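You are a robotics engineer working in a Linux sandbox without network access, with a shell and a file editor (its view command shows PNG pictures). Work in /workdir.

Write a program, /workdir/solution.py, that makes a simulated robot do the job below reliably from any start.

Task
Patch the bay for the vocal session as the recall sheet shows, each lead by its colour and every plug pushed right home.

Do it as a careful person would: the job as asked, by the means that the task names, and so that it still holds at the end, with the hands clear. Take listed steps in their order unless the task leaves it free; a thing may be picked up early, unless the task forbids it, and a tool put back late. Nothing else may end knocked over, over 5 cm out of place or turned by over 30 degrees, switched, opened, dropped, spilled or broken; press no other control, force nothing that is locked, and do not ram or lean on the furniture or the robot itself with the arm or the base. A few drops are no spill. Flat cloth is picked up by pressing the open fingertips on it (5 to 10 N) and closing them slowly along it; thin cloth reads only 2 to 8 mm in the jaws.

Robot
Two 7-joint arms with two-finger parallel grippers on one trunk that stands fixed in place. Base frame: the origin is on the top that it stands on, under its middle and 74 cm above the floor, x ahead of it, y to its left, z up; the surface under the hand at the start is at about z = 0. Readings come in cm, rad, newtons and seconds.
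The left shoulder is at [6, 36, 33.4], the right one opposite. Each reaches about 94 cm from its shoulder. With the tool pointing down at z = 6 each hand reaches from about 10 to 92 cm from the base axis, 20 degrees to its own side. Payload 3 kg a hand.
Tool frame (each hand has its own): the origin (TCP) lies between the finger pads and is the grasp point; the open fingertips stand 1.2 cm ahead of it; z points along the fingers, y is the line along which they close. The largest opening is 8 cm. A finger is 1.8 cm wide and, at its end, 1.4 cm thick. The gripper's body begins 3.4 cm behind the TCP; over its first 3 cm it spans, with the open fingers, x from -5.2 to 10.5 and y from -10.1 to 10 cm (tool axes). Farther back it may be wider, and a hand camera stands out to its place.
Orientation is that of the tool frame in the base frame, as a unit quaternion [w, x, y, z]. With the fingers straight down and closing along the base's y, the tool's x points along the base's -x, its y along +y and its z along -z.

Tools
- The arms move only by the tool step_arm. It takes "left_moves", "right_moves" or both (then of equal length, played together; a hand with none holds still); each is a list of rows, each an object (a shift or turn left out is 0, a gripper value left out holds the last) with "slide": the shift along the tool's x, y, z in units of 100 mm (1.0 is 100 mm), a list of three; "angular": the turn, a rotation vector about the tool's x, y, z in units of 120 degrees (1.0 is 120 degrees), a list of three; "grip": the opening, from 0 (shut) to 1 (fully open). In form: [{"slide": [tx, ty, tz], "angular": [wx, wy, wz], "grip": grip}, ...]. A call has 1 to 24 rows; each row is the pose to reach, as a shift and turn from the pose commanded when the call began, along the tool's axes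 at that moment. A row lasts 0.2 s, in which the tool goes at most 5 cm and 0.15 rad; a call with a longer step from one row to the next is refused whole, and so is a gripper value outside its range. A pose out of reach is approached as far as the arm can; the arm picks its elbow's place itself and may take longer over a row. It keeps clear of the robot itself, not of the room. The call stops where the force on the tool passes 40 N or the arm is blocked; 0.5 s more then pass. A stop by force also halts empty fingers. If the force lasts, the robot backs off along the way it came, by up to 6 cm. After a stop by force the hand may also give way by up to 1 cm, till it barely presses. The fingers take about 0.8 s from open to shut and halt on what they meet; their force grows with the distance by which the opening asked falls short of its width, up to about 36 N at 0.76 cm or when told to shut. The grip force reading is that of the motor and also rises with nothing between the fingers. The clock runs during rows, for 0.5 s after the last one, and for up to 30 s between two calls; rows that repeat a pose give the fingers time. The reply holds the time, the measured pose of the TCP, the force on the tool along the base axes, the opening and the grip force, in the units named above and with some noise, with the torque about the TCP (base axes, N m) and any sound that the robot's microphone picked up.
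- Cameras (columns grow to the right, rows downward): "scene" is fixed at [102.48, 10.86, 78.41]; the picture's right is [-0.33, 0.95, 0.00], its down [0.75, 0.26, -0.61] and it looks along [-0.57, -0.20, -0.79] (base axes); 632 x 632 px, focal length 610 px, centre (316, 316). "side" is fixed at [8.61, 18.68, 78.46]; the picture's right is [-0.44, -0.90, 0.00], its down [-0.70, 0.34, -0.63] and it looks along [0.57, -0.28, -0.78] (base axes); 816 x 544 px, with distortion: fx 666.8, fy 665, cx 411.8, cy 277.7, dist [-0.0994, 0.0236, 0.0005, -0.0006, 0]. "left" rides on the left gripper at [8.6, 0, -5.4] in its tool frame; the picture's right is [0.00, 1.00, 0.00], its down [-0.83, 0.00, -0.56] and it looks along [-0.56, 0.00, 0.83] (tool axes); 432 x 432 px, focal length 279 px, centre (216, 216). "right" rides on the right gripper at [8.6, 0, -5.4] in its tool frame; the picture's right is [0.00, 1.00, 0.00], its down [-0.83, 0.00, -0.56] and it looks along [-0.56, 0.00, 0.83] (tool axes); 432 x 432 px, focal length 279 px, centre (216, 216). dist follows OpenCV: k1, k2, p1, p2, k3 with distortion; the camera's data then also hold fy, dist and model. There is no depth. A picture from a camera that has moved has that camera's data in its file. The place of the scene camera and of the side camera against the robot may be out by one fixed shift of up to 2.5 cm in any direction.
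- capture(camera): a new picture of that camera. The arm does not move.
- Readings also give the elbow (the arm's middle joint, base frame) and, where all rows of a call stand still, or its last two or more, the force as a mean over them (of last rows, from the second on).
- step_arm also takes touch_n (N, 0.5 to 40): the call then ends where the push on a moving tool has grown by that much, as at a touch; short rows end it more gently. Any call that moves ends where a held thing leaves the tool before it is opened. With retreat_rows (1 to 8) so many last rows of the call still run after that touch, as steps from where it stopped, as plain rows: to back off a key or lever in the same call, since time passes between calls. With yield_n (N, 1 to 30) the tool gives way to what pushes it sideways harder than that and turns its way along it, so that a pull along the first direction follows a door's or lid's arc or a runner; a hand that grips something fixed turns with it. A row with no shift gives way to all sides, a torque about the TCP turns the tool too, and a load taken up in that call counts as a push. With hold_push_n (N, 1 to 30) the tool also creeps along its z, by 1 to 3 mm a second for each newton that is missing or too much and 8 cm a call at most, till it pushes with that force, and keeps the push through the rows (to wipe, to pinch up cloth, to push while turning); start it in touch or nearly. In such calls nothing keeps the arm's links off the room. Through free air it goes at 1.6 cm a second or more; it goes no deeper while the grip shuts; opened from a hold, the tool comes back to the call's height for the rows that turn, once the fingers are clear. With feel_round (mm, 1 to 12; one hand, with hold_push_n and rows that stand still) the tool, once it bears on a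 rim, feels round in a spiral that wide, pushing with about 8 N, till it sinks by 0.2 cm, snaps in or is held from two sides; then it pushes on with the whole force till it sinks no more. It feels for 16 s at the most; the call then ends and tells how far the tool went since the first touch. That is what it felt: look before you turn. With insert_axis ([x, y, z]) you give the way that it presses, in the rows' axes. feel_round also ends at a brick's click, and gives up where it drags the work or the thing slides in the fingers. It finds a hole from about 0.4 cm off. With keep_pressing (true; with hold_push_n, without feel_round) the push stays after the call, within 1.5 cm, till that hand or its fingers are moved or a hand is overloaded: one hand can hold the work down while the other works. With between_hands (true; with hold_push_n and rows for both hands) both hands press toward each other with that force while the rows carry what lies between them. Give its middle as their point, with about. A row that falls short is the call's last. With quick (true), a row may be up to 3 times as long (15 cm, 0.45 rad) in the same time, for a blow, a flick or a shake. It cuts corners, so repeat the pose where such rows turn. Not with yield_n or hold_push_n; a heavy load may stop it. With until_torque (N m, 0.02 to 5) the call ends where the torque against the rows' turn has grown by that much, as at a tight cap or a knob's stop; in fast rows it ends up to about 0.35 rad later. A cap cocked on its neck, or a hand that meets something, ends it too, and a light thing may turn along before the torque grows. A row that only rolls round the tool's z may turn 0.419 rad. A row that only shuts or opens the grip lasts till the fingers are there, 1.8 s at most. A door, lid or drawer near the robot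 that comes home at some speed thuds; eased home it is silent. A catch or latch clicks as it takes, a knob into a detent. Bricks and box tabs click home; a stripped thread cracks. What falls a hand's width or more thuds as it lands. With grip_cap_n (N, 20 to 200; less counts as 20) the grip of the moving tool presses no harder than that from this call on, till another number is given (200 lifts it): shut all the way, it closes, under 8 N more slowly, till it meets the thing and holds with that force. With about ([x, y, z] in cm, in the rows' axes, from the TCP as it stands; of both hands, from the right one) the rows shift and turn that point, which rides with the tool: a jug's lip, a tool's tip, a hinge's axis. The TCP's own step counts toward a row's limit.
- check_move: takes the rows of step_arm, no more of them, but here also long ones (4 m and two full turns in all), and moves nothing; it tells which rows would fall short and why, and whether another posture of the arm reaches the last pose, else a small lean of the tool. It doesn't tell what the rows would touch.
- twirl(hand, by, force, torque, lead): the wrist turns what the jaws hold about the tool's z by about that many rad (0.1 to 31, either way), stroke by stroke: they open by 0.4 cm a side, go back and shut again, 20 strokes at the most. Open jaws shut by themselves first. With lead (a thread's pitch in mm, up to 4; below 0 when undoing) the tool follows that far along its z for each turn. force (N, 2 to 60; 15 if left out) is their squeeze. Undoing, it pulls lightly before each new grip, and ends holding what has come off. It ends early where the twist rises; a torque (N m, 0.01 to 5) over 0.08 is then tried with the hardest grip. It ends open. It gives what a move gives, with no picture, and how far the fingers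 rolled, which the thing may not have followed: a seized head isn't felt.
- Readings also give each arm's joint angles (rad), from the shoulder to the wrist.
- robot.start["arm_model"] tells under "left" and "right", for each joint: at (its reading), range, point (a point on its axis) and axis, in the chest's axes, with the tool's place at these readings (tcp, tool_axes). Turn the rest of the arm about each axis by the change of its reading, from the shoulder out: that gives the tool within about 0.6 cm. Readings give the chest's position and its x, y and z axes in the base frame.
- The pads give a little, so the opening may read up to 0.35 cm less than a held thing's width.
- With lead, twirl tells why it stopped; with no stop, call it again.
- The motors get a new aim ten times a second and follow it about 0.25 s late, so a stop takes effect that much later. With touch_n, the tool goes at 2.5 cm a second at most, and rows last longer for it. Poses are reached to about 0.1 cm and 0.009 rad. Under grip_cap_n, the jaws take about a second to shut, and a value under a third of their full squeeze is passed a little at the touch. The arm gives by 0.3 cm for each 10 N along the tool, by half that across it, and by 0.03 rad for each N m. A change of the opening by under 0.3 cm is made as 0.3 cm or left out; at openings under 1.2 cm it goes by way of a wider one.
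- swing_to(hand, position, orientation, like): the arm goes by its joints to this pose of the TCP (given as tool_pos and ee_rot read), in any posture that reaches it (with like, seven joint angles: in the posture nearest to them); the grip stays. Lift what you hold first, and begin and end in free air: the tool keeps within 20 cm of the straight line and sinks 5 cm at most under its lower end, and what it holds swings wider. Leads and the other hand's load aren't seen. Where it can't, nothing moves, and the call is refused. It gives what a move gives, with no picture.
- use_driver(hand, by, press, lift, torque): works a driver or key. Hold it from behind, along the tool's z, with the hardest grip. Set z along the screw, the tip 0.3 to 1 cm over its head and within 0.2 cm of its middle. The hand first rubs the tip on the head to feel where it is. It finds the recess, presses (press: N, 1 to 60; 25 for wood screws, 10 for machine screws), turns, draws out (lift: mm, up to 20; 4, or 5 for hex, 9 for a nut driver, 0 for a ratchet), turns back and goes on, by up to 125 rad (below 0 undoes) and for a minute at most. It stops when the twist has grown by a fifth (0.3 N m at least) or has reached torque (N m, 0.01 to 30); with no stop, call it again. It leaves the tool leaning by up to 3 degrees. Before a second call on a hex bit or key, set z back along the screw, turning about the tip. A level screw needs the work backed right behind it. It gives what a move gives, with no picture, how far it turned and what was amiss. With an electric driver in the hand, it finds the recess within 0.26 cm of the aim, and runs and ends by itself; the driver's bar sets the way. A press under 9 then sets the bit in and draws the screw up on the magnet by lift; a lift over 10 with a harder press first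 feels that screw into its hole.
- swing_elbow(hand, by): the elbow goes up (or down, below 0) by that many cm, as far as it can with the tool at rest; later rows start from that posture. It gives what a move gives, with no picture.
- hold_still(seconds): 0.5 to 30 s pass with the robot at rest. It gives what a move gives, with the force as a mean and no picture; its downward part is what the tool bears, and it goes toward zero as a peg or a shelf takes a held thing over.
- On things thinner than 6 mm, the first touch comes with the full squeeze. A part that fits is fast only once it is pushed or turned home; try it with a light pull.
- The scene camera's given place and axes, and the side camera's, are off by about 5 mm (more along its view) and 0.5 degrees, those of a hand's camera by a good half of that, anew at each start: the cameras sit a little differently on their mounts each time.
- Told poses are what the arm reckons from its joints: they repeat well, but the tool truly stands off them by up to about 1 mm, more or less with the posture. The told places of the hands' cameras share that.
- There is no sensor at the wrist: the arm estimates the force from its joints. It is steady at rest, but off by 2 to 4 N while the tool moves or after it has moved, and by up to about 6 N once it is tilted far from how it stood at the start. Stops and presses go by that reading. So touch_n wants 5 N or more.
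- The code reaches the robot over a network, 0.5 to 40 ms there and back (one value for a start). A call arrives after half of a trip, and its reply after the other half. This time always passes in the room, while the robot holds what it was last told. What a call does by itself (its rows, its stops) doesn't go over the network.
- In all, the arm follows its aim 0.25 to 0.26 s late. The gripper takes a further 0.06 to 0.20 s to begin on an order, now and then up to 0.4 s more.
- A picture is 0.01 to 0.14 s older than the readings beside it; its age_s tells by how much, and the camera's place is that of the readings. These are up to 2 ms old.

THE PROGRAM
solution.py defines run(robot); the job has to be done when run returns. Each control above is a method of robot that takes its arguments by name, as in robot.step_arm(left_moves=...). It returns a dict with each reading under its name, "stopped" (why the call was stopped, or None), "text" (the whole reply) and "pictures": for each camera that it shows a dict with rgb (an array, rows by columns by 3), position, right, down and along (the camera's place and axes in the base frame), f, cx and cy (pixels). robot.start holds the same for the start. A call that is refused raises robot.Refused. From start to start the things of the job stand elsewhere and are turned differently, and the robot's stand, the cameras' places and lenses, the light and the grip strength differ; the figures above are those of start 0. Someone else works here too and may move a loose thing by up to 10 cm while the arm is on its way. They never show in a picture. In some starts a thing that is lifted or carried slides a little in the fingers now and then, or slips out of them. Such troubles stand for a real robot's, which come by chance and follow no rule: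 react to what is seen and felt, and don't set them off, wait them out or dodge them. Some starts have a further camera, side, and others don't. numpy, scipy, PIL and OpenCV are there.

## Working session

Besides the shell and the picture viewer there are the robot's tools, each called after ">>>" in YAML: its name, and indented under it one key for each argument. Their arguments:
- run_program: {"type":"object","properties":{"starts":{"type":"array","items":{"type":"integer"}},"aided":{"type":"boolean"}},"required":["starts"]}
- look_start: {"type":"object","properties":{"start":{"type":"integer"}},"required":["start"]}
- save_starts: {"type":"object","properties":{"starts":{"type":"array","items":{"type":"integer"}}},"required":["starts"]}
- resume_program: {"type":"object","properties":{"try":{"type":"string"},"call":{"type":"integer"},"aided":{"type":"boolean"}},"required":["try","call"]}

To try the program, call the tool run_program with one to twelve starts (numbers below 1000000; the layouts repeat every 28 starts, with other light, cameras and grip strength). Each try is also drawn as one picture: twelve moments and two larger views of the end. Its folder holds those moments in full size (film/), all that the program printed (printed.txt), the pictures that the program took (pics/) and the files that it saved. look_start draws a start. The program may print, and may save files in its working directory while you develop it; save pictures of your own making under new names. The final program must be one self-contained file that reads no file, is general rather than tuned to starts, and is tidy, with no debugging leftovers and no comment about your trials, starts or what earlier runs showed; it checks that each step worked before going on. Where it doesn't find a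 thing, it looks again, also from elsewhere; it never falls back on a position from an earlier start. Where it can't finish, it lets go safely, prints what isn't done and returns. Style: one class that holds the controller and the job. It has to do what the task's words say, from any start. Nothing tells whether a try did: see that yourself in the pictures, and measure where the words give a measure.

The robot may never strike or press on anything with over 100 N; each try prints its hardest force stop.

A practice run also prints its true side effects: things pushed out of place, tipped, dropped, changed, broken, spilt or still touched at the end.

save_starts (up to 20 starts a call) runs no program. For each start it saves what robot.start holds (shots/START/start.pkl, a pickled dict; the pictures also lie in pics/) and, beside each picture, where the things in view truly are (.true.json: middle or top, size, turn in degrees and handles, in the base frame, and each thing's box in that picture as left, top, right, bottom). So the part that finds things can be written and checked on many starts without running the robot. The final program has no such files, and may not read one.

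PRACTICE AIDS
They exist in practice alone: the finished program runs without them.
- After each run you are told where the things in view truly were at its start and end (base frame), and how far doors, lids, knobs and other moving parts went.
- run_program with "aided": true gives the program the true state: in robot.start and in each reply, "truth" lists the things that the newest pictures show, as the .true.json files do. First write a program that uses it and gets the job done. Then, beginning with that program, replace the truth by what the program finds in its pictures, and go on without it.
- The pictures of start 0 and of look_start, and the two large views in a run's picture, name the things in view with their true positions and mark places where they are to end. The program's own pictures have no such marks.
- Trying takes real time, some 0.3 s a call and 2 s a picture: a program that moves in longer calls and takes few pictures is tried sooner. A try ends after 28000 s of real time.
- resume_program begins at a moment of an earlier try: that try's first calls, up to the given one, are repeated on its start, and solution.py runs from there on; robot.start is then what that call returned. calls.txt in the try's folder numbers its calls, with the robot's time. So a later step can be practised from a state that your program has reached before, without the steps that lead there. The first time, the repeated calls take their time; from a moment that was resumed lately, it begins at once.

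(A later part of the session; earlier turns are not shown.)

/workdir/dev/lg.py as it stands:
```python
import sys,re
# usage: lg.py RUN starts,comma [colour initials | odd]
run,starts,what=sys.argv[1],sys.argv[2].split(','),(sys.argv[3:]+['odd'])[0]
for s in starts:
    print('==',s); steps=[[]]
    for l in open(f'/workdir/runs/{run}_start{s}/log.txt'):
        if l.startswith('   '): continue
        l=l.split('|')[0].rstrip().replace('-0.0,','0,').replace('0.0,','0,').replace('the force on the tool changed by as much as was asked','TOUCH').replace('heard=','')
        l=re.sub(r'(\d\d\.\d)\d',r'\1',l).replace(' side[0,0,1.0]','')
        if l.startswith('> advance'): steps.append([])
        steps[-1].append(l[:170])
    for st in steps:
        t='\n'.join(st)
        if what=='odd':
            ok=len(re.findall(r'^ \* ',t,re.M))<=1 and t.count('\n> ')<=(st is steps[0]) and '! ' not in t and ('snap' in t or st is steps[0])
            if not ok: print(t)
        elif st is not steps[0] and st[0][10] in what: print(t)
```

>>> run_program:
  starts: [196,197,198,201,202,205,206,207,208,210,211,204]
  aided: true

```text
start 196: the program ran to its end; ended at 1067 s after 553 calls; force stops 0; side effects: none; picture: runs/032_start196/film.png
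truly, at the start (base frame, cm): green jack lead middle [55.4, 0.6, 0.4]; green jack plug middle [57.2, -9.2, 0.7], turned 179.0 degrees; green jack plug middle [53.2, -9.2, 0.7], turned 179.0 degrees; red jack lead middle [37.6, 5.6, 0.4]; red jack plug middle [39.9, -4.1, 0.7], turned -178.0 degrees; red jack plug middle [36.0, -4.2, 0.7], turned -178.0 degrees; yellow jack lead middle [76.4, -1.5, 0.4]; yellow jack plug middle [76.5, -11.5, 0.7], turned 169.0 degrees; yellow jack plug middle [72.6, -10.7, 0.7], turned 169.0 degrees; purple jack lead middle [33.9, -4.1, 0.3]; purple jack plug middle [35.4, -14.2, 0.7], turned 163.0 degrees; purple jack plug middle [31.6, -13.0, 0.7], turned 163.0 degrees; orange jack lead middle [46.0, 1.2, 0.4]; orange jack plug middle [49.0, -8.3, 0.7], turned -174.0 degrees; orange jack plug middle [45.0, -8.8, 0.7], turned -174.0 degrees; white jack lead middle [62.8, 7.4, 0.4]
truly, at the end (base frame, cm): green jack lead middle [57.3, -24.0, 12.2]; green jack plug middle [62.8, -23.1, 5.4], turned -129.0 degrees; green jack plug middle [53.6, -18.9, 5.4], turned 0.0 degrees; red jack lead middle [60.6, -20.7, 15.1]; red jack plug middle [62.9, -18.9, 5.4], turned -80.0 degrees; red jack plug middle [59.8, -23.1, 5.4], turned -94.0 degrees; yellow jack lead middle [56.0, -20.9, 15.2]; yellow jack plug middle [56.7, -18.9, 5.4], turned -74.0 degrees; yellow jack plug middle [56.7, -23.1, 5.4], turned -81.0 degrees; purple jack lead middle [58.1, -24.5, 11.1]; purple jack plug middle [53.5, -23.1, 5.4], turned 39.0 degrees; purple jack plug middle [59.7, -18.9, 5.4], turned -7.0 degrees; orange jack lead middle [46.3, -25.6, 10.0]; orange jack plug middle [44.3, -18.9, 5.4], turned 0.0 degrees; orange jack plug middle [50.5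, -23.1, 5.4], turned 28.0 degrees; white jack lead middle [45.3, -23.2, 14.4]
Done: the bay is patched as the recall sheet shows.

start 197: the program ran to its end; ended at 1209 s after 592 calls; force stops 0; side effects: none; picture: runs/032_start197/film.png
truly, at the start (base frame, cm): green jack lead middle [58.4, 1.1, 0.4]; green jack plug middle [60.5, -8.7, 0.7], turned -179.0 degrees; green jack plug middle [56.5, -8.7, 0.7], turned -179.0 degrees; red jack lead middle [34.9, -9.0, 0.4]; red jack plug middle [33.7, -19.0, 0.7], turned 162.0 degrees; red jack plug middle [29.9, -17.7, 0.7], turned 162.0 degrees; yellow jack lead middle [72.6, -14.0, 0.4]; yellow jack plug middle [78.8, -21.8, 0.7], turned -153.0 degrees; yellow jack plug middle [75.2, -23.6, 0.7], turned -153.0 degrees; purple jack lead middle [31.2, 10.9, 0.3]; purple jack plug middle [33.8, 1.3, 0.7], turned -176.0 degrees; purple jack plug middle [29.9, 1.0, 0.7], turned -176.0 degrees; orange jack lead middle [50.2, 1.2, 0.4]; orange jack plug middle [52.3, -8.6, 0.7], turned -180.0 degrees; orange jack plug middle [48.3, -8.6, 0.7], turned -180.0 degrees; white jack lead middle [67.2, 0.6, 0.4]
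truly, at the end (base frame, cm): green jack lead middle [57.7, -23.3, 13.5]; green jack plug middle [62.8, -23.1, 5.4], turned -129.0 degrees; green jack plug middle [53.6, -18.9, 5.4], turned -3.0 degrees; red jack lead middle [60.8, -20.5, 15.1]; red jack plug middle [62.8, -18.9, 5.4], turned -75.0 degrees; red jack plug middle [59.8, -23.1, 5.4], turned -76.0 degrees; yellow jack lead middle [55.5, -20.9, 15.1]; yellow jack plug middle [56.7, -18.9, 5.4], turned -61.0 degrees; yellow jack plug middle [56.7, -23.1, 5.4], turned -82.0 degrees; purple jack lead middle [57.5, -24.1, 13.8]; purple jack plug middle [53.5, -23.1, 5.4], turned 25.0 degrees; purple jack plug middle [59.7, -18.9, 5.4], turned 1.0 degrees; orange jack lead middle [46.1, -25.3, 9.5]; orange jack plug middle [44.2, -18.9, 5.4], turned -6.0 degrees; orange jack plug middle [50.5, -23.1, 5.5], turned 23.0 degrees; white jack lead middle [45.3, -22.8, 14.6]
Done: the bay is patched as the recall sheet shows.

start 198: the program ran to its end; ended at 1249 s after 620 calls; force stops 0; side effects: none; picture: runs/032_start198/film.png
truly, at the start (base frame, cm): green jack lead middle [55.7, 2.5, 0.4]; green jack plug middle [58.3, -7.1, 0.7], turned -176.0 degrees; green jack plug middle [54.3, -7.4, 0.7], turned -176.0 degrees; red jack lead middle [31.9, -8.9, 0.4]; red jack plug middle [31.0, -18.9, 0.7], turned 163.0 degrees; red jack plug middle [27.2, -17.7, 0.7], turned 163.0 degrees; yellow jack lead middle [79.9, -4.7, 0.4]; yellow jack plug middle [78.7, -14.6, 0.7], turned 161.0 degrees; yellow jack plug middle [74.9, -13.3, 0.7], turned 162.0 degrees; purple jack lead middle [32.3, 2.5, 0.4]; purple jack plug middle [32.7, -7.5, 0.7], turned 171.0 degrees; purple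 jack plug middle [28.8, -6.9, 0.7], turned 171.0 degrees; orange jack lead middle [48.0, 1.9, 0.4]; orange jack plug middle [49.8, -7.9, 0.7], turned 179.0 degrees; orange jack plug middle [45.8, -7.9, 0.7], turned 179.0 degrees; white jack lead middle [65.7, 1.1, 0.4]
truly, at the end (base frame, cm): green jack lead middle [57.8, -23.2, 13.5]; green jack plug middle [62.9, -23.1, 5.4], turned -121.0 degrees; green jack plug middle [53.6, -18.9, 5.4], turned 2.0 degrees; red jack lead middle [60.3, -20.6, 15.0]; red jack plug middle [62.8, -18.9, 5.4], turned -66.0 degrees; red jack plug middle [59.8, -23.1, 5.4], turned -86.0 degrees; yellow jack lead middle [56.0, -21.1, 15.2]; yellow jack plug middle [56.7, -18.9, 5.4], turned -65.0 degrees; yellow jack plug middle [56.7, -23.1, 5.4], turned -71.0 degrees; purple jack lead middle [57.1, -23.8, 14.1]; purple jack plug middle [53.5, -23.1, 5.4], turned 24.0 degrees; purple jack plug middle [59.7, -18.9, 5.4], turned -4.0 degrees; orange jack lead middle [46.2, -25.3, 11.4]; orange jack plug middle [44.2, -18.9, 5.4], turned 1.0 degrees; orange jack plug middle [50.4, -23.1, 5.4], turned 34.0 degrees; white jack lead middle [45.5, -23.1, 14.4]
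Done: the bay is patched as the recall sheet shows.

start 201: the program ran to its end; ended at 1120 s after 551 calls; force stops 0; side effects: none; picture: runs/032_start201/film.png
truly, at the start (base frame, cm): green jack lead middle [57.4, 4.9, 0.4]; green jack plug middle [58.4, -4.7, 0.7], turned 173.0 degrees; green jack plug middle [54.5, -4.8, 0.7], turned 174.0 degrees; red jack lead middle [39.2, 0.1, 0.4]; red jack plug middle [40.6, -9.8, 0.7], turned 177.0 degrees; red jack plug middle [36.6, -9.6, 0.7], turned 177.0 degrees; yellow jack lead middle [74.2, -1.9, 0.4]; yellow jack plug middle [80.8, -9.5, 0.7], turned -151.0 degrees; yellow jack plug middle [77.3, -11.4, 0.7], turned -151.0 degrees; purple jack lead middle [29.6, -0.2, 0.4]; purple jack plug middle [31.3, -10.0, 0.7], turned 179.0 degrees; purple jack plug middle [27.3, -9.9, 0.7], turned 179.0 degrees; orange jack lead middle [48.7, 4.4, 0.4]; orange jack plug middle [49.7, -5.5, 0.7], turned 175.0 degrees; orange jack plug middle [45.8, -5.1, 0.7], turned 175.0 degrees; white jack lead middle [64.8, 4.0, 0.4]
truly, at the end (base frame, cm): green jack lead middle [58.3, -21.5, 14.9]; green jack plug middle [53.5, -18.9, 5.4], turned 8.0 degrees; green jack plug middle [62.9, -23.1, 5.4], turned -18.0 degrees; red jack lead middle [58.9, -19.9, 14.3]; red jack plug middle [62.8, -18.9, 5.4], turned -79.0 degrees; red jack plug middle [59.8, -23.1, 5.4], turned -88.0 degrees; yellow jack lead middle [55.2, -21.8, 15.0]; yellow jack plug middle [56.6, -18.9, 5.4], turned -71.0 degrees; yellow jack plug middle [56.7, -23.1, 5.4], turned -80.0 degrees; purple jack lead middle [57.3, -24.9, 13.0]; purple jack plug middle [53.5, -23.1, 5.4], turned 32.0 degrees; purple jack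 plug middle [59.7, -18.9, 5.4], turned 0.0 degrees; orange jack lead middle [45.9, -25.3, 11.3]; orange jack plug middle [44.2, -18.9, 5.4], turned -5.0 degrees; orange jack plug middle [50.4, -23.1, 5.4], turned 26.0 degrees; white jack lead middle [45.5, -22.9, 14.5]
Done: the bay is patched as the recall sheet shows.

start 202: the program ran to its end; ended at 1090 s after 557 calls; force stops 0; side effects: none; picture: runs/032_start202/film.png
truly, at the start (base frame, cm): green jack lead middle [58.1, 0.1, 0.4]; green jack plug middle [57.5, -9.8, 0.7], turned 165.0 degrees; green jack plug middle [53.6, -8.8, 0.7], turned 165.0 degrees; red jack lead middle [24.7, -10.7, 0.4]; red jack plug middle [31.4, -18.1, 0.7], turned -149.0 degrees; red jack plug middle [28.0, -20.2, 0.7], turned -149.0 degrees; yellow jack lead middle [78.6, 4.9, 0.4]; yellow jack plug middle [79.2, -5.1, 0.7], turned 172.0 degrees; yellow jack plug middle [75.2, -4.5, 0.7], turned 172.0 degrees; purple jack lead middle [29.8, 3.8, 0.4]; purple jack plug middle [33.1, -5.6, 0.7], turned -172.0 degrees; purple jack plug middle [29.1, -6.1, 0.7], turned -172.0 degrees; orange jack lead middle [44.8, 4.4, 0.4]; orange jack plug middle [47.8, -5.1, 0.7], turned -174.0 degrees; orange jack plug middle [43.8, -5.5, 0.7], turned -174.0 degrees; white jack lead middle [70.3, 3.5, 0.4]
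truly, at the end (base frame, cm): green jack lead middle [57.7, -23.4, 13.3]; green jack plug middle [62.9, -23.1, 5.4], turned -126.0 degrees; green jack plug middle [53.6, -18.9, 5.4], turned 2.0 degrees; red jack lead middle [60.9, -20.7, 15.1]; red jack plug middle [62.9, -18.9, 5.4], turned -82.0 degrees; red jack plug middle [59.8, -23.1, 5.4], turned -94.0 degrees; yellow jack lead middle [56.0, -21.0, 15.2]; yellow jack plug middle [56.7, -18.9, 5.4], turned -78.0 degrees; yellow jack plug middle [56.7, -23.1, 5.4], turned -80.0 degrees; purple jack lead middle [57.4, -24.1, 13.8]; purple jack plug middle [53.5, -23.1, 5.4], turned 26.0 degrees; purple jack plug middle [59.7, -18.9, 5.4], turned 0.0 degrees; orange jack lead middle [46.3, -25.5, 10.0]; orange jack plug middle [44.2, -18.9, 5.4], turned -3.0 degrees; orange jack plug middle [50.5, -23.1, 5.4], turned 27.0 degrees; white jack lead middle [45.3, -23.4, 14.3]
Done: the bay is patched as the recall sheet shows.

start 205: the program ran to its end; ended at 1101 s after 552 calls; force stops 0; side effects: none; picture: runs/032_start205/film.png
truly, at the start (base frame, cm): green jack lead middle [56.7, 2.6, 0.4]; green jack plug middle [57.2, -7.3, 0.7], turned 172.0 degrees; green jack plug middle [53.3, -6.8, 0.7], turned 172.0 degrees; red jack lead middle [37.3, 0.1, 0.4]; red jack plug middle [39.6, -9.5, 0.7], turned -178.0 degrees; red jack plug middle [35.6, -9.8, 0.7], turned -180.0 degrees; yellow jack lead middle [75.7, -9.8, 0.4]; yellow jack plug middle [76.2, -19.8, 0.7], turned 171.0 degrees; yellow jack plug middle [72.2, -19.2, 0.7], turned 171.0 degrees; purple jack lead middle [30.8, -5.5, 0.4]; purple jack plug middle [29.5, -15.5, 0.7], turned 161.0 degrees; purple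 jack plug middle [25.7, -14.1, 0.7], turned 161.0 degrees; orange jack lead middle [43.5, 2.7, 0.4]; orange jack plug middle [48.7, -5.8, 0.7], turned -160.0 degrees; orange jack plug middle [45.0, -7.2, 0.7], turned -160.0 degrees; white jack lead middle [64.1, 2.4, 0.4]
truly, at the end (base frame, cm): green jack lead middle [57.7, -23.6, 12.6]; green jack plug middle [62.9, -23.1, 5.4], turned -89.0 degrees; green jack plug middle [53.6, -18.9, 5.4], turned 4.0 degrees; red jack lead middle [63.4, -25.3, 9.6]; red jack plug middle [59.7, -23.1, 5.4], turned -27.0 degrees; red jack plug middle [62.9, -18.9, 5.4], turned 2.0 degrees; yellow jack lead middle [55.5, -22.6, 11.8]; yellow jack plug middle [56.7, -18.9, 5.4], turned -77.0 degrees; yellow jack plug middle [56.7, -23.1, 5.4], turned -77.0 degrees; purple jack lead middle [58.3, -25.1, 12.3]; purple jack plug middle [53.5, -23.1, 5.4], turned 25.0 degrees; purple jack plug middle [59.8, -18.9, 5.4], turned 0.0 degrees; orange jack lead middle [46.0, -25.4, 10.3]; orange jack plug middle [44.2, -18.9, 5.4], turned -1.0 degrees; orange jack plug middle [50.4, -23.1, 5.4], turned 22.0 degrees; white jack lead middle [45.5, -22.6, 14.6]
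Done: the bay is patched as the recall sheet shows.

start 206: the program ran to its end; ended at 1064 s after 547 calls; force stops 0; side effects: none; picture: runs/032_start206/film.png
truly, at the start (base frame, cm): green jack lead middle [59.3, 5.2, 0.4]; green jack plug middle [60.1, -4.7, 0.7], turned 173.0 degrees; green jack plug middle [56.2, -4.3, 0.7], turned 173.0 degrees; red jack lead middle [36.9, 6.2, 0.4]; red jack plug middle [41.6, -2.7, 0.7], turned -164.0 degrees; red jack plug middle [37.7, -3.8, 0.7], turned -164.0 degrees; yellow jack lead middle [72.9, 3.0, 0.4]; yellow jack plug middle [79.6, -4.4, 0.7], turned -149.0 degrees; yellow jack plug middle [76.2, -6.4, 0.7], turned -149.0 degrees; purple jack lead middle [26.0, -2.6, 0.4]; purple jack plug middle [30.0, -11.8, 0.7], turned -168.0 degrees; purple jack plug middle [26.1, -12.6, 0.7], turned -168.0 degrees; orange jack lead middle [51.2, 1.7, 0.4]; orange jack plug middle [52.4, -8.2, 0.7], turned 176.0 degrees; orange jack plug middle [48.4, -7.9, 0.7], turned 176.0 degrees; white jack lead middle [72.3, -7.6, 0.4]
truly, at the end (base frame, cm): green jack lead middle [57.7, -23.3, 13.4]; green jack plug middle [62.8, -23.1, 5.4], turned -123.0 degrees; green jack plug middle [53.6, -18.9, 5.4], turned 5.0 degrees; red jack lead middle [60.8, -20.6, 15.1]; red jack plug middle [62.9, -18.9, 5.4], turned -90.0 degrees; red jack plug middle [59.8, -23.1, 5.4], turned -95.0 degrees; yellow jack lead middle [56.0, -21.0, 15.2]; yellow jack plug middle [56.7, -18.9, 5.4], turned -73.0 degrees; yellow jack plug middle [56.7, -23.1, 5.4], turned -81.0 degrees; purple jack lead middle [57.3, -24.1, 13.9]; purple jack plug middle [53.5, -23.1, 5.4], turned 22.0 degrees; purple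 jack plug middle [59.8, -18.9, 5.4], turned -15.0 degrees; orange jack lead middle [46.1, -25.4, 10.6]; orange jack plug middle [44.2, -18.9, 5.4], turned 1.0 degrees; orange jack plug middle [50.4, -23.1, 5.4], turned 25.0 degrees; white jack lead middle [45.4, -22.6, 14.7]
Done: the bay is patched as the recall sheet shows.

start 207: the program ran to its end; ended at 1095 s after 560 calls; force stops 0; side effects: none; picture: runs/032_start207/film.png
truly, at the start (base frame, cm): green jack lead middle [52.7, 5.5, 0.4]; green jack plug middle [57.6, -3.1, 0.7], turned -162.0 degrees; green jack plug middle [53.8, -4.4, 0.7], turned -162.0 degrees; red jack lead middle [37.6, 3.1, 0.4]; red jack plug middle [39.9, -6.6, 0.7], turned -178.0 degrees; red jack plug middle [35.9, -6.7, 0.7], turned -178.0 degrees; yellow jack lead middle [70.1, -10.8, 0.4]; yellow jack plug middle [76.1, -18.8, 0.7], turned -155.0 degrees; yellow jack plug middle [72.5, -20.6, 0.7], turned -154.0 degrees; purple jack lead middle [29.2, -12.7, 0.4]; purple jack plug middle [33.9, -21.5, 0.7], turned -163.0 degrees; purple jack plug middle [30.1, -22.6, 0.7], turned -163.0 degrees; orange jack lead middle [44.8, 3.7, 0.4]; orange jack plug middle [48.7, -5.5, 0.7], turned -169.0 degrees; orange jack plug middle [44.8, -6.3, 0.7], turned -168.0 degrees; white jack lead middle [62.2, 5.1, 0.3]
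truly, at the end (base frame, cm): green jack lead middle [57.8, -23.4, 13.3]; green jack plug middle [62.9, -23.1, 5.4], turned -124.0 degrees; green jack plug middle [53.6, -18.9, 5.4], turned 5.0 degrees; red jack lead middle [60.7, -20.7, 15.1]; red jack plug middle [62.9, -18.9, 5.4], turned -85.0 degrees; red jack plug middle [59.8, -23.1, 5.4], turned -90.0 degrees; yellow jack lead middle [55.9, -21.0, 15.2]; yellow jack plug middle [56.7, -18.9, 5.4], turned -64.0 degrees; yellow jack plug middle [56.7, -23.1, 5.4], turned -71.0 degrees; purple jack lead middle [57.2, -24.1, 13.8]; purple jack plug middle [53.5, -23.1, 5.4], turned 24.0 degrees; purple jack plug middle [59.8, -18.9, 5.4], turned -9.0 degrees; orange jack lead middle [46.3, -25.5, 10.1]; orange jack plug middle [44.2, -18.9, 5.4], turned 3.0 degrees; orange jack plug middle [50.4, -23.1, 5.4], turned 30.0 degrees; white jack lead middle [45.3, -23.2, 14.4]
Done: the bay is patched as the recall sheet shows.

start 208: the program ran to its end; ended at 1129 s after 575 calls; force stops 0; side effects: none; picture: runs/032_start208/film.png
truly, at the start (base frame, cm): green jack lead middle [55.7, 0.7, 0.4]; green jack plug middle [58.9, -8.7, 0.7], turned -173.0 degrees; green jack plug middle [54.9, -9.2, 0.7], turned -173.0 degrees; red jack lead middle [39.4, 1.5, 0.4]; red jack plug middle [39.4, -8.4, 0.7], turned 169.0 degrees; red jack plug middle [35.5, -7.7, 0.7], turned 167.0 degrees; yellow jack lead middle [78.5, -3.9, 0.4]; yellow jack plug middle [77.6, -13.8, 0.7], turned 163.0 degrees; yellow jack plug middle [73.7, -12.7, 0.7], turned 163.0 degrees; purple jack lead middle [32.2, -3.1, 0.4]; purple jack plug middle [30.0, -12.8, 0.7], turned 156.0 degrees; purple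 jack plug middle [26.3, -11.2, 0.7], turned 156.0 degrees; orange jack lead middle [47.8, -0.5, 0.4]; orange jack plug middle [49.6, -10.3, 0.7], turned 179.0 degrees; orange jack plug middle [45.6, -10.3, 0.7], turned 179.0 degrees; white jack lead middle [69.4, 2.5, 0.4]
truly, at the end (base frame, cm): green jack lead middle [57.8, -23.3, 13.5]; green jack plug middle [62.8, -23.1, 5.4], turned -125.0 degrees; green jack plug middle [53.6, -18.9, 5.4], turned 9.0 degrees; red jack lead middle [61.2, -20.7, 15.2]; red jack plug middle [62.9, -18.9, 5.4], turned -95.0 degrees; red jack plug middle [59.8, -23.1, 5.4], turned -97.0 degrees; yellow jack lead middle [56.1, -21.0, 15.2]; yellow jack plug middle [56.7, -18.9, 5.4], turned -80.0 degrees; yellow jack plug middle [56.7, -23.1, 5.4], turned -82.0 degrees; purple jack lead middle [57.6, -24.1, 13.8]; purple jack plug middle [53.5, -23.1, 5.4], turned 24.0 degrees; purple jack plug middle [59.8, -18.9, 5.4], turned -3.0 degrees; orange jack lead middle [46.4, -25.4, 9.8]; orange jack plug middle [44.2, -18.9, 5.4], turned 6.0 degrees; orange jack plug middle [50.5, -23.1, 5.4], turned 35.0 degrees; white jack lead middle [45.5, -22.7, 14.6]
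Done: the bay is patched as the recall sheet shows.

start 210: the program ran to its end; ended at 1070 s after 550 calls; force stops 0; side effects: none; picture: runs/032_start210/film.png
truly, at the start (base frame, cm): green jack lead middle [56.5, 2.5, 0.4]; green jack plug middle [57.5, -7.4, 0.7], turned 174.0 degrees; green jack plug middle [53.5, -7.0, 0.7], turned 174.0 degrees; red jack lead middle [35.5, 1.8, 0.4]; red jack plug middle [40.3, -7.0, 0.7], turned -163.0 degrees; red jack plug middle [36.4, -8.1, 0.7], turned -163.0 degrees; yellow jack lead middle [70.1, -1.0, 0.4]; yellow jack plug middle [76.0, -9.0, 0.7], turned -155.0 degrees; yellow jack plug middle [72.4, -10.8, 0.7], turned -155.0 degrees; purple jack lead middle [25.1, 4.4, 0.4]; purple jack plug middle [30.7, -3.9, 0.7], turned -157.0 degrees; purple jack plug middle [27.0, -5.5, 0.7], turned -157.0 degrees; orange jack lead middle [47.0, 4.8, 0.4]; orange jack plug middle [49.7, -4.9, 0.7], turned -176.0 degrees; orange jack plug middle [45.7, -5.2, 0.7], turned -176.0 degrees; white jack lead middle [63.7, 2.7, 0.4]
truly, at the end (base frame, cm): green jack lead middle [57.7, -23.4, 13.4]; green jack plug middle [62.9, -23.1, 5.4], turned -124.0 degrees; green jack plug middle [53.6, -18.9, 5.4], turned 4.0 degrees; red jack lead middle [60.9, -20.7, 15.1]; red jack plug middle [62.9, -18.9, 5.4], turned -83.0 degrees; red jack plug middle [59.8, -23.1, 5.4], turned -91.0 degrees; yellow jack lead middle [56.0, -21.0, 15.2]; yellow jack plug middle [56.7, -18.9, 5.4], turned -76.0 degrees; yellow jack plug middle [56.7, -23.1, 5.4], turned -80.0 degrees; purple jack lead middle [57.4, -24.2, 13.7]; purple jack plug middle [53.6, -23.1, 5.4], turned 24.0 degrees; purple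 jack plug middle [59.7, -18.9, 5.4], turned 1.0 degrees; orange jack lead middle [45.9, -25.4, 10.2]; orange jack plug middle [44.2, -18.9, 5.4], turned -4.0 degrees; orange jack plug middle [50.5, -23.1, 5.4], turned 25.0 degrees; white jack lead middle [45.5, -23.3, 14.3]
Done: the bay is patched as the recall sheet shows.

start 211: the program ran to its end; ended at 1048 s after 539 calls; force stops 0; side effects: none; picture: runs/032_start211/film.png
truly, at the start (base frame, cm): green jack lead middle [54.7, 4.4, 0.4]; green jack plug middle [59.3, -4.5, 0.7], turned -164.0 degrees; green jack plug middle [55.4, -5.6, 0.7], turned -164.0 degrees; red jack lead middle [39.4, 1.4, 0.4]; red jack plug middle [41.4, -8.3, 0.7], turned -180.0 degrees; red jack plug middle [37.4, -8.3, 0.7], turned -180.0 degrees; yellow jack lead middle [73.6, -3.2, 0.4]; yellow jack plug middle [78.2, -12.1, 0.7], turned -164.0 degrees; yellow jack plug middle [74.3, -13.2, 0.7], turned -164.0 degrees; purple jack lead middle [26.8, 5.1, 0.4]; purple jack plug middle [31.3, -3.8, 0.7], turned -165.0 degrees; purple jack plug middle [27.4, -4.9, 0.7], turned -165.0 degrees; orange jack lead middle [46.8, 4.9, 0.4]; orange jack plug middle [50.3, -4.5, 0.7], turned -171.0 degrees; orange jack plug middle [46.3, -5.1, 0.7], turned -171.0 degrees; white jack lead middle [67.4, 6.6, 0.4]
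truly, at the end (base frame, cm): green jack lead middle [57.8, -23.4, 13.4]; green jack plug middle [62.9, -23.1, 5.4], turned -106.0 degrees; green jack plug middle [53.6, -18.9, 5.4], turned -1.0 degrees; red jack lead middle [61.1, -20.7, 15.1]; red jack plug middle [62.9, -18.9, 5.4], turned -82.0 degrees; red jack plug middle [59.8, -23.1, 5.4], turned -88.0 degrees; yellow jack lead middle [55.9, -21.0, 15.2]; yellow jack plug middle [56.7, -18.9, 5.4], turned -72.0 degrees; yellow jack plug middle [56.7, -23.1, 5.4], turned -79.0 degrees; purple jack lead middle [57.6, -24.3, 13.6]; purple jack plug middle [53.5, -23.1, 5.4], turned 29.0 degrees; purple jack plug middle [59.7, -18.9, 5.4], turned 4.0 degrees; orange jack lead middle [46.1, -25.4, 10.7]; orange jack plug middle [44.2, -18.9, 5.4], turned 0.0 degrees; orange jack plug middle [50.4, -23.1, 5.4], turned 25.0 degrees; white jack lead middle [45.4, -23.2, 14.4]
Done: the bay is patched as the recall sheet shows.

start 204: the program ran to its end; ended at 1109 s after 550 calls; force stops 0; side effects: none; picture: runs/032_start204/film.png
truly, at the start (base frame, cm): green jack lead middle [60.5, -0.2, 0.4]; green jack plug middle [60.5, -10.1, 0.7], turned 168.0 degrees; green jack plug middle [56.6, -9.3, 0.7], turned 169.0 degrees; red jack lead middle [36.4, 0.7, 0.4]; red jack plug middle [39.5, -8.8, 0.7], turned -174.0 degrees; red jack plug middle [35.5, -9.3, 0.7], turned -173.0 degrees; yellow jack lead middle [74.9, -9.2, 0.4]; yellow jack plug middle [78.8, -18.4, 0.7], turned -168.0 degrees; yellow jack plug middle [74.9, -19.3, 0.7], turned -168.0 degrees; purple jack lead middle [27.6, -0.8, 0.4]; purple jack plug middle [29.6, -10.6, 0.7], turned -180.0 degrees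; purple jack plug middle [25.6, -10.7, 0.7], turned -180.0 degrees; orange jack lead middle [49.7, 1.8, 0.4]; orange jack plug middle [52.4, -7.8, 0.7], turned -176.0 degrees; orange jack plug middle [48.4, -8.1, 0.7], turned -176.0 degrees; white jack lead middle [66.5, 1.7, 0.4]
truly, at the end (base frame, cm): green jack lead middle [57.7, -23.5, 13.3]; green jack plug middle [62.8, -23.1, 5.4], turned -100.0 degrees; green jack plug middle [53.6, -18.9, 5.4], turned 3.0 degrees; red jack lead middle [60.9, -20.8, 15.1]; red jack plug middle [62.9, -18.9, 5.4], turned -78.0 degrees; red jack plug middle [59.8, -23.1, 5.4], turned -83.0 degrees; yellow jack lead middle [56.0, -20.9, 15.2]; yellow jack plug middle [56.7, -18.9, 5.4], turned -77.0 degrees; yellow jack plug middle [56.7, -23.1, 5.4], turned -83.0 degrees; purple jack lead middle [57.5, -24.2, 13.7]; purple jack plug middle [53.5, -23.1, 5.4], turned 31.0 degrees; purple jack plug middle [59.8, -18.9, 5.4], turned 1.0 degrees; orange jack lead middle [46.2, -25.4, 10.1]; orange jack plug middle [44.2, -18.9, 5.4], turned -2.0 degrees; orange jack plug middle [50.5, -23.1, 5.4], turned 27.0 degrees; white jack lead middle [45.4, -22.9, 14.6]
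Done: the bay is patched as the recall sheet shows.
```

```bash
cd /workdir; mkdir -p tmp/src032; cp dev/src/* tmp/src032/; wc dev/src/*; cat dev/build.sh; cd dev; python3 lg.py 032 197 o | head -60
```

```text
  281  1789 12441 dev/src/00_head.py
  243  1463 13023 dev/src/10_motion.py
  226  1303 12401 dev/src/20_look.py
  224  1577 13208 dev/src/30_plugs.py
  205  1597 12742 dev/src/40_plan.py
  299  1934 16704 dev/src/50_hands.py
  166   874  8244 dev/src/90_tail.py
 1644 10537 88763 total
cd /workdir/dev; cat src/*.py > sol.py
if [ "$1" = final ]; then cp sol.py ../solution.py; else cat sol.py dbg.py $@ > ../solution.py; fi
python3 -m py_compile ../solution.py
== 197
> advance orange #320 v51
< find ([[52.2,-9.08,0.69],[0.02,1.0,0.0]],[[48.4,-9.13,0.69],[0.03,1.0,-0.0]]) TRUE 52.3,-8.6,0.7/90 48.5,-8.7,0.7/90
< choose_relay G(r s90 c15/0 at[52.2,-9.1,0.7]) [[0,-1.0,-0.0],[53.0,-6.09,0.73]]
< choose_with_room G(l s44 c13/0 at[52.2,-9.1,0.7])
< reach G(l s44 c13/0 at[52.2,-9.1,0.7]) (1, 6)
< held v54 p44(1.02,0.00,2.23) -> p46(1.06,-0.03,2.17) TRUE 44.3,-6.8,16.6/4 49.7,-10.4,4.3/8
< held v55 p46(1.06,-0.03,2.17) -> p46(1.06,-0.02,2.17) TRUE 44.3,-18.9,9.7/2 48.6,-13.7,2.9/35
< carry S(h0 c1)
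< enter True
 * #353 st l (44.2,-18.0,8.33) F6 w1.26 sank (-0.02,0.00,-0.77)
 * #355 st l (44.2,-18.0,7.07) F4 w1.26 sank (-0.03,0.02,-1.28) snap
 * #359 st l (44.1,-18.2,7.50) F3 w1.30 sank (-0.07,0.01,-0.50)
> advance orange #362 v56
< find ([[48.3,-12.9,2.3],[0.31,-0.6,0.74]]) TRUE 44.2,-18.9,5.4/0 48.4,-13.1,2.6/43
< reach G(l s44 c9/0 at[48.3,-12.9,2.3] side[0.2,0.8,0.5]) (0, 4)
< held v59 p44(1.00,0.00,2.20) -> p46(1.03,-0.02,2.13) TRUE 44.2,-18.9,5.4/0 48.2,-15.0,21.0/3
< held v60 p46(1.03,-0.02,2.13) -> p48(1.28,-0.02,2.20) TRUE 44.2,-18.9,5.4/0 50.4,-22.9,9.5/5
< carry S(h30 c7)
< enter True
 * #395 st l (50.1,-22.3,8.64) F4 w1.30 sank (0.04,0.06,-0.72)
 * #397 st l (50.0,-22.4,7.45) F2 w1.30 sank (-0.03,0.01,-1.20) snap
```

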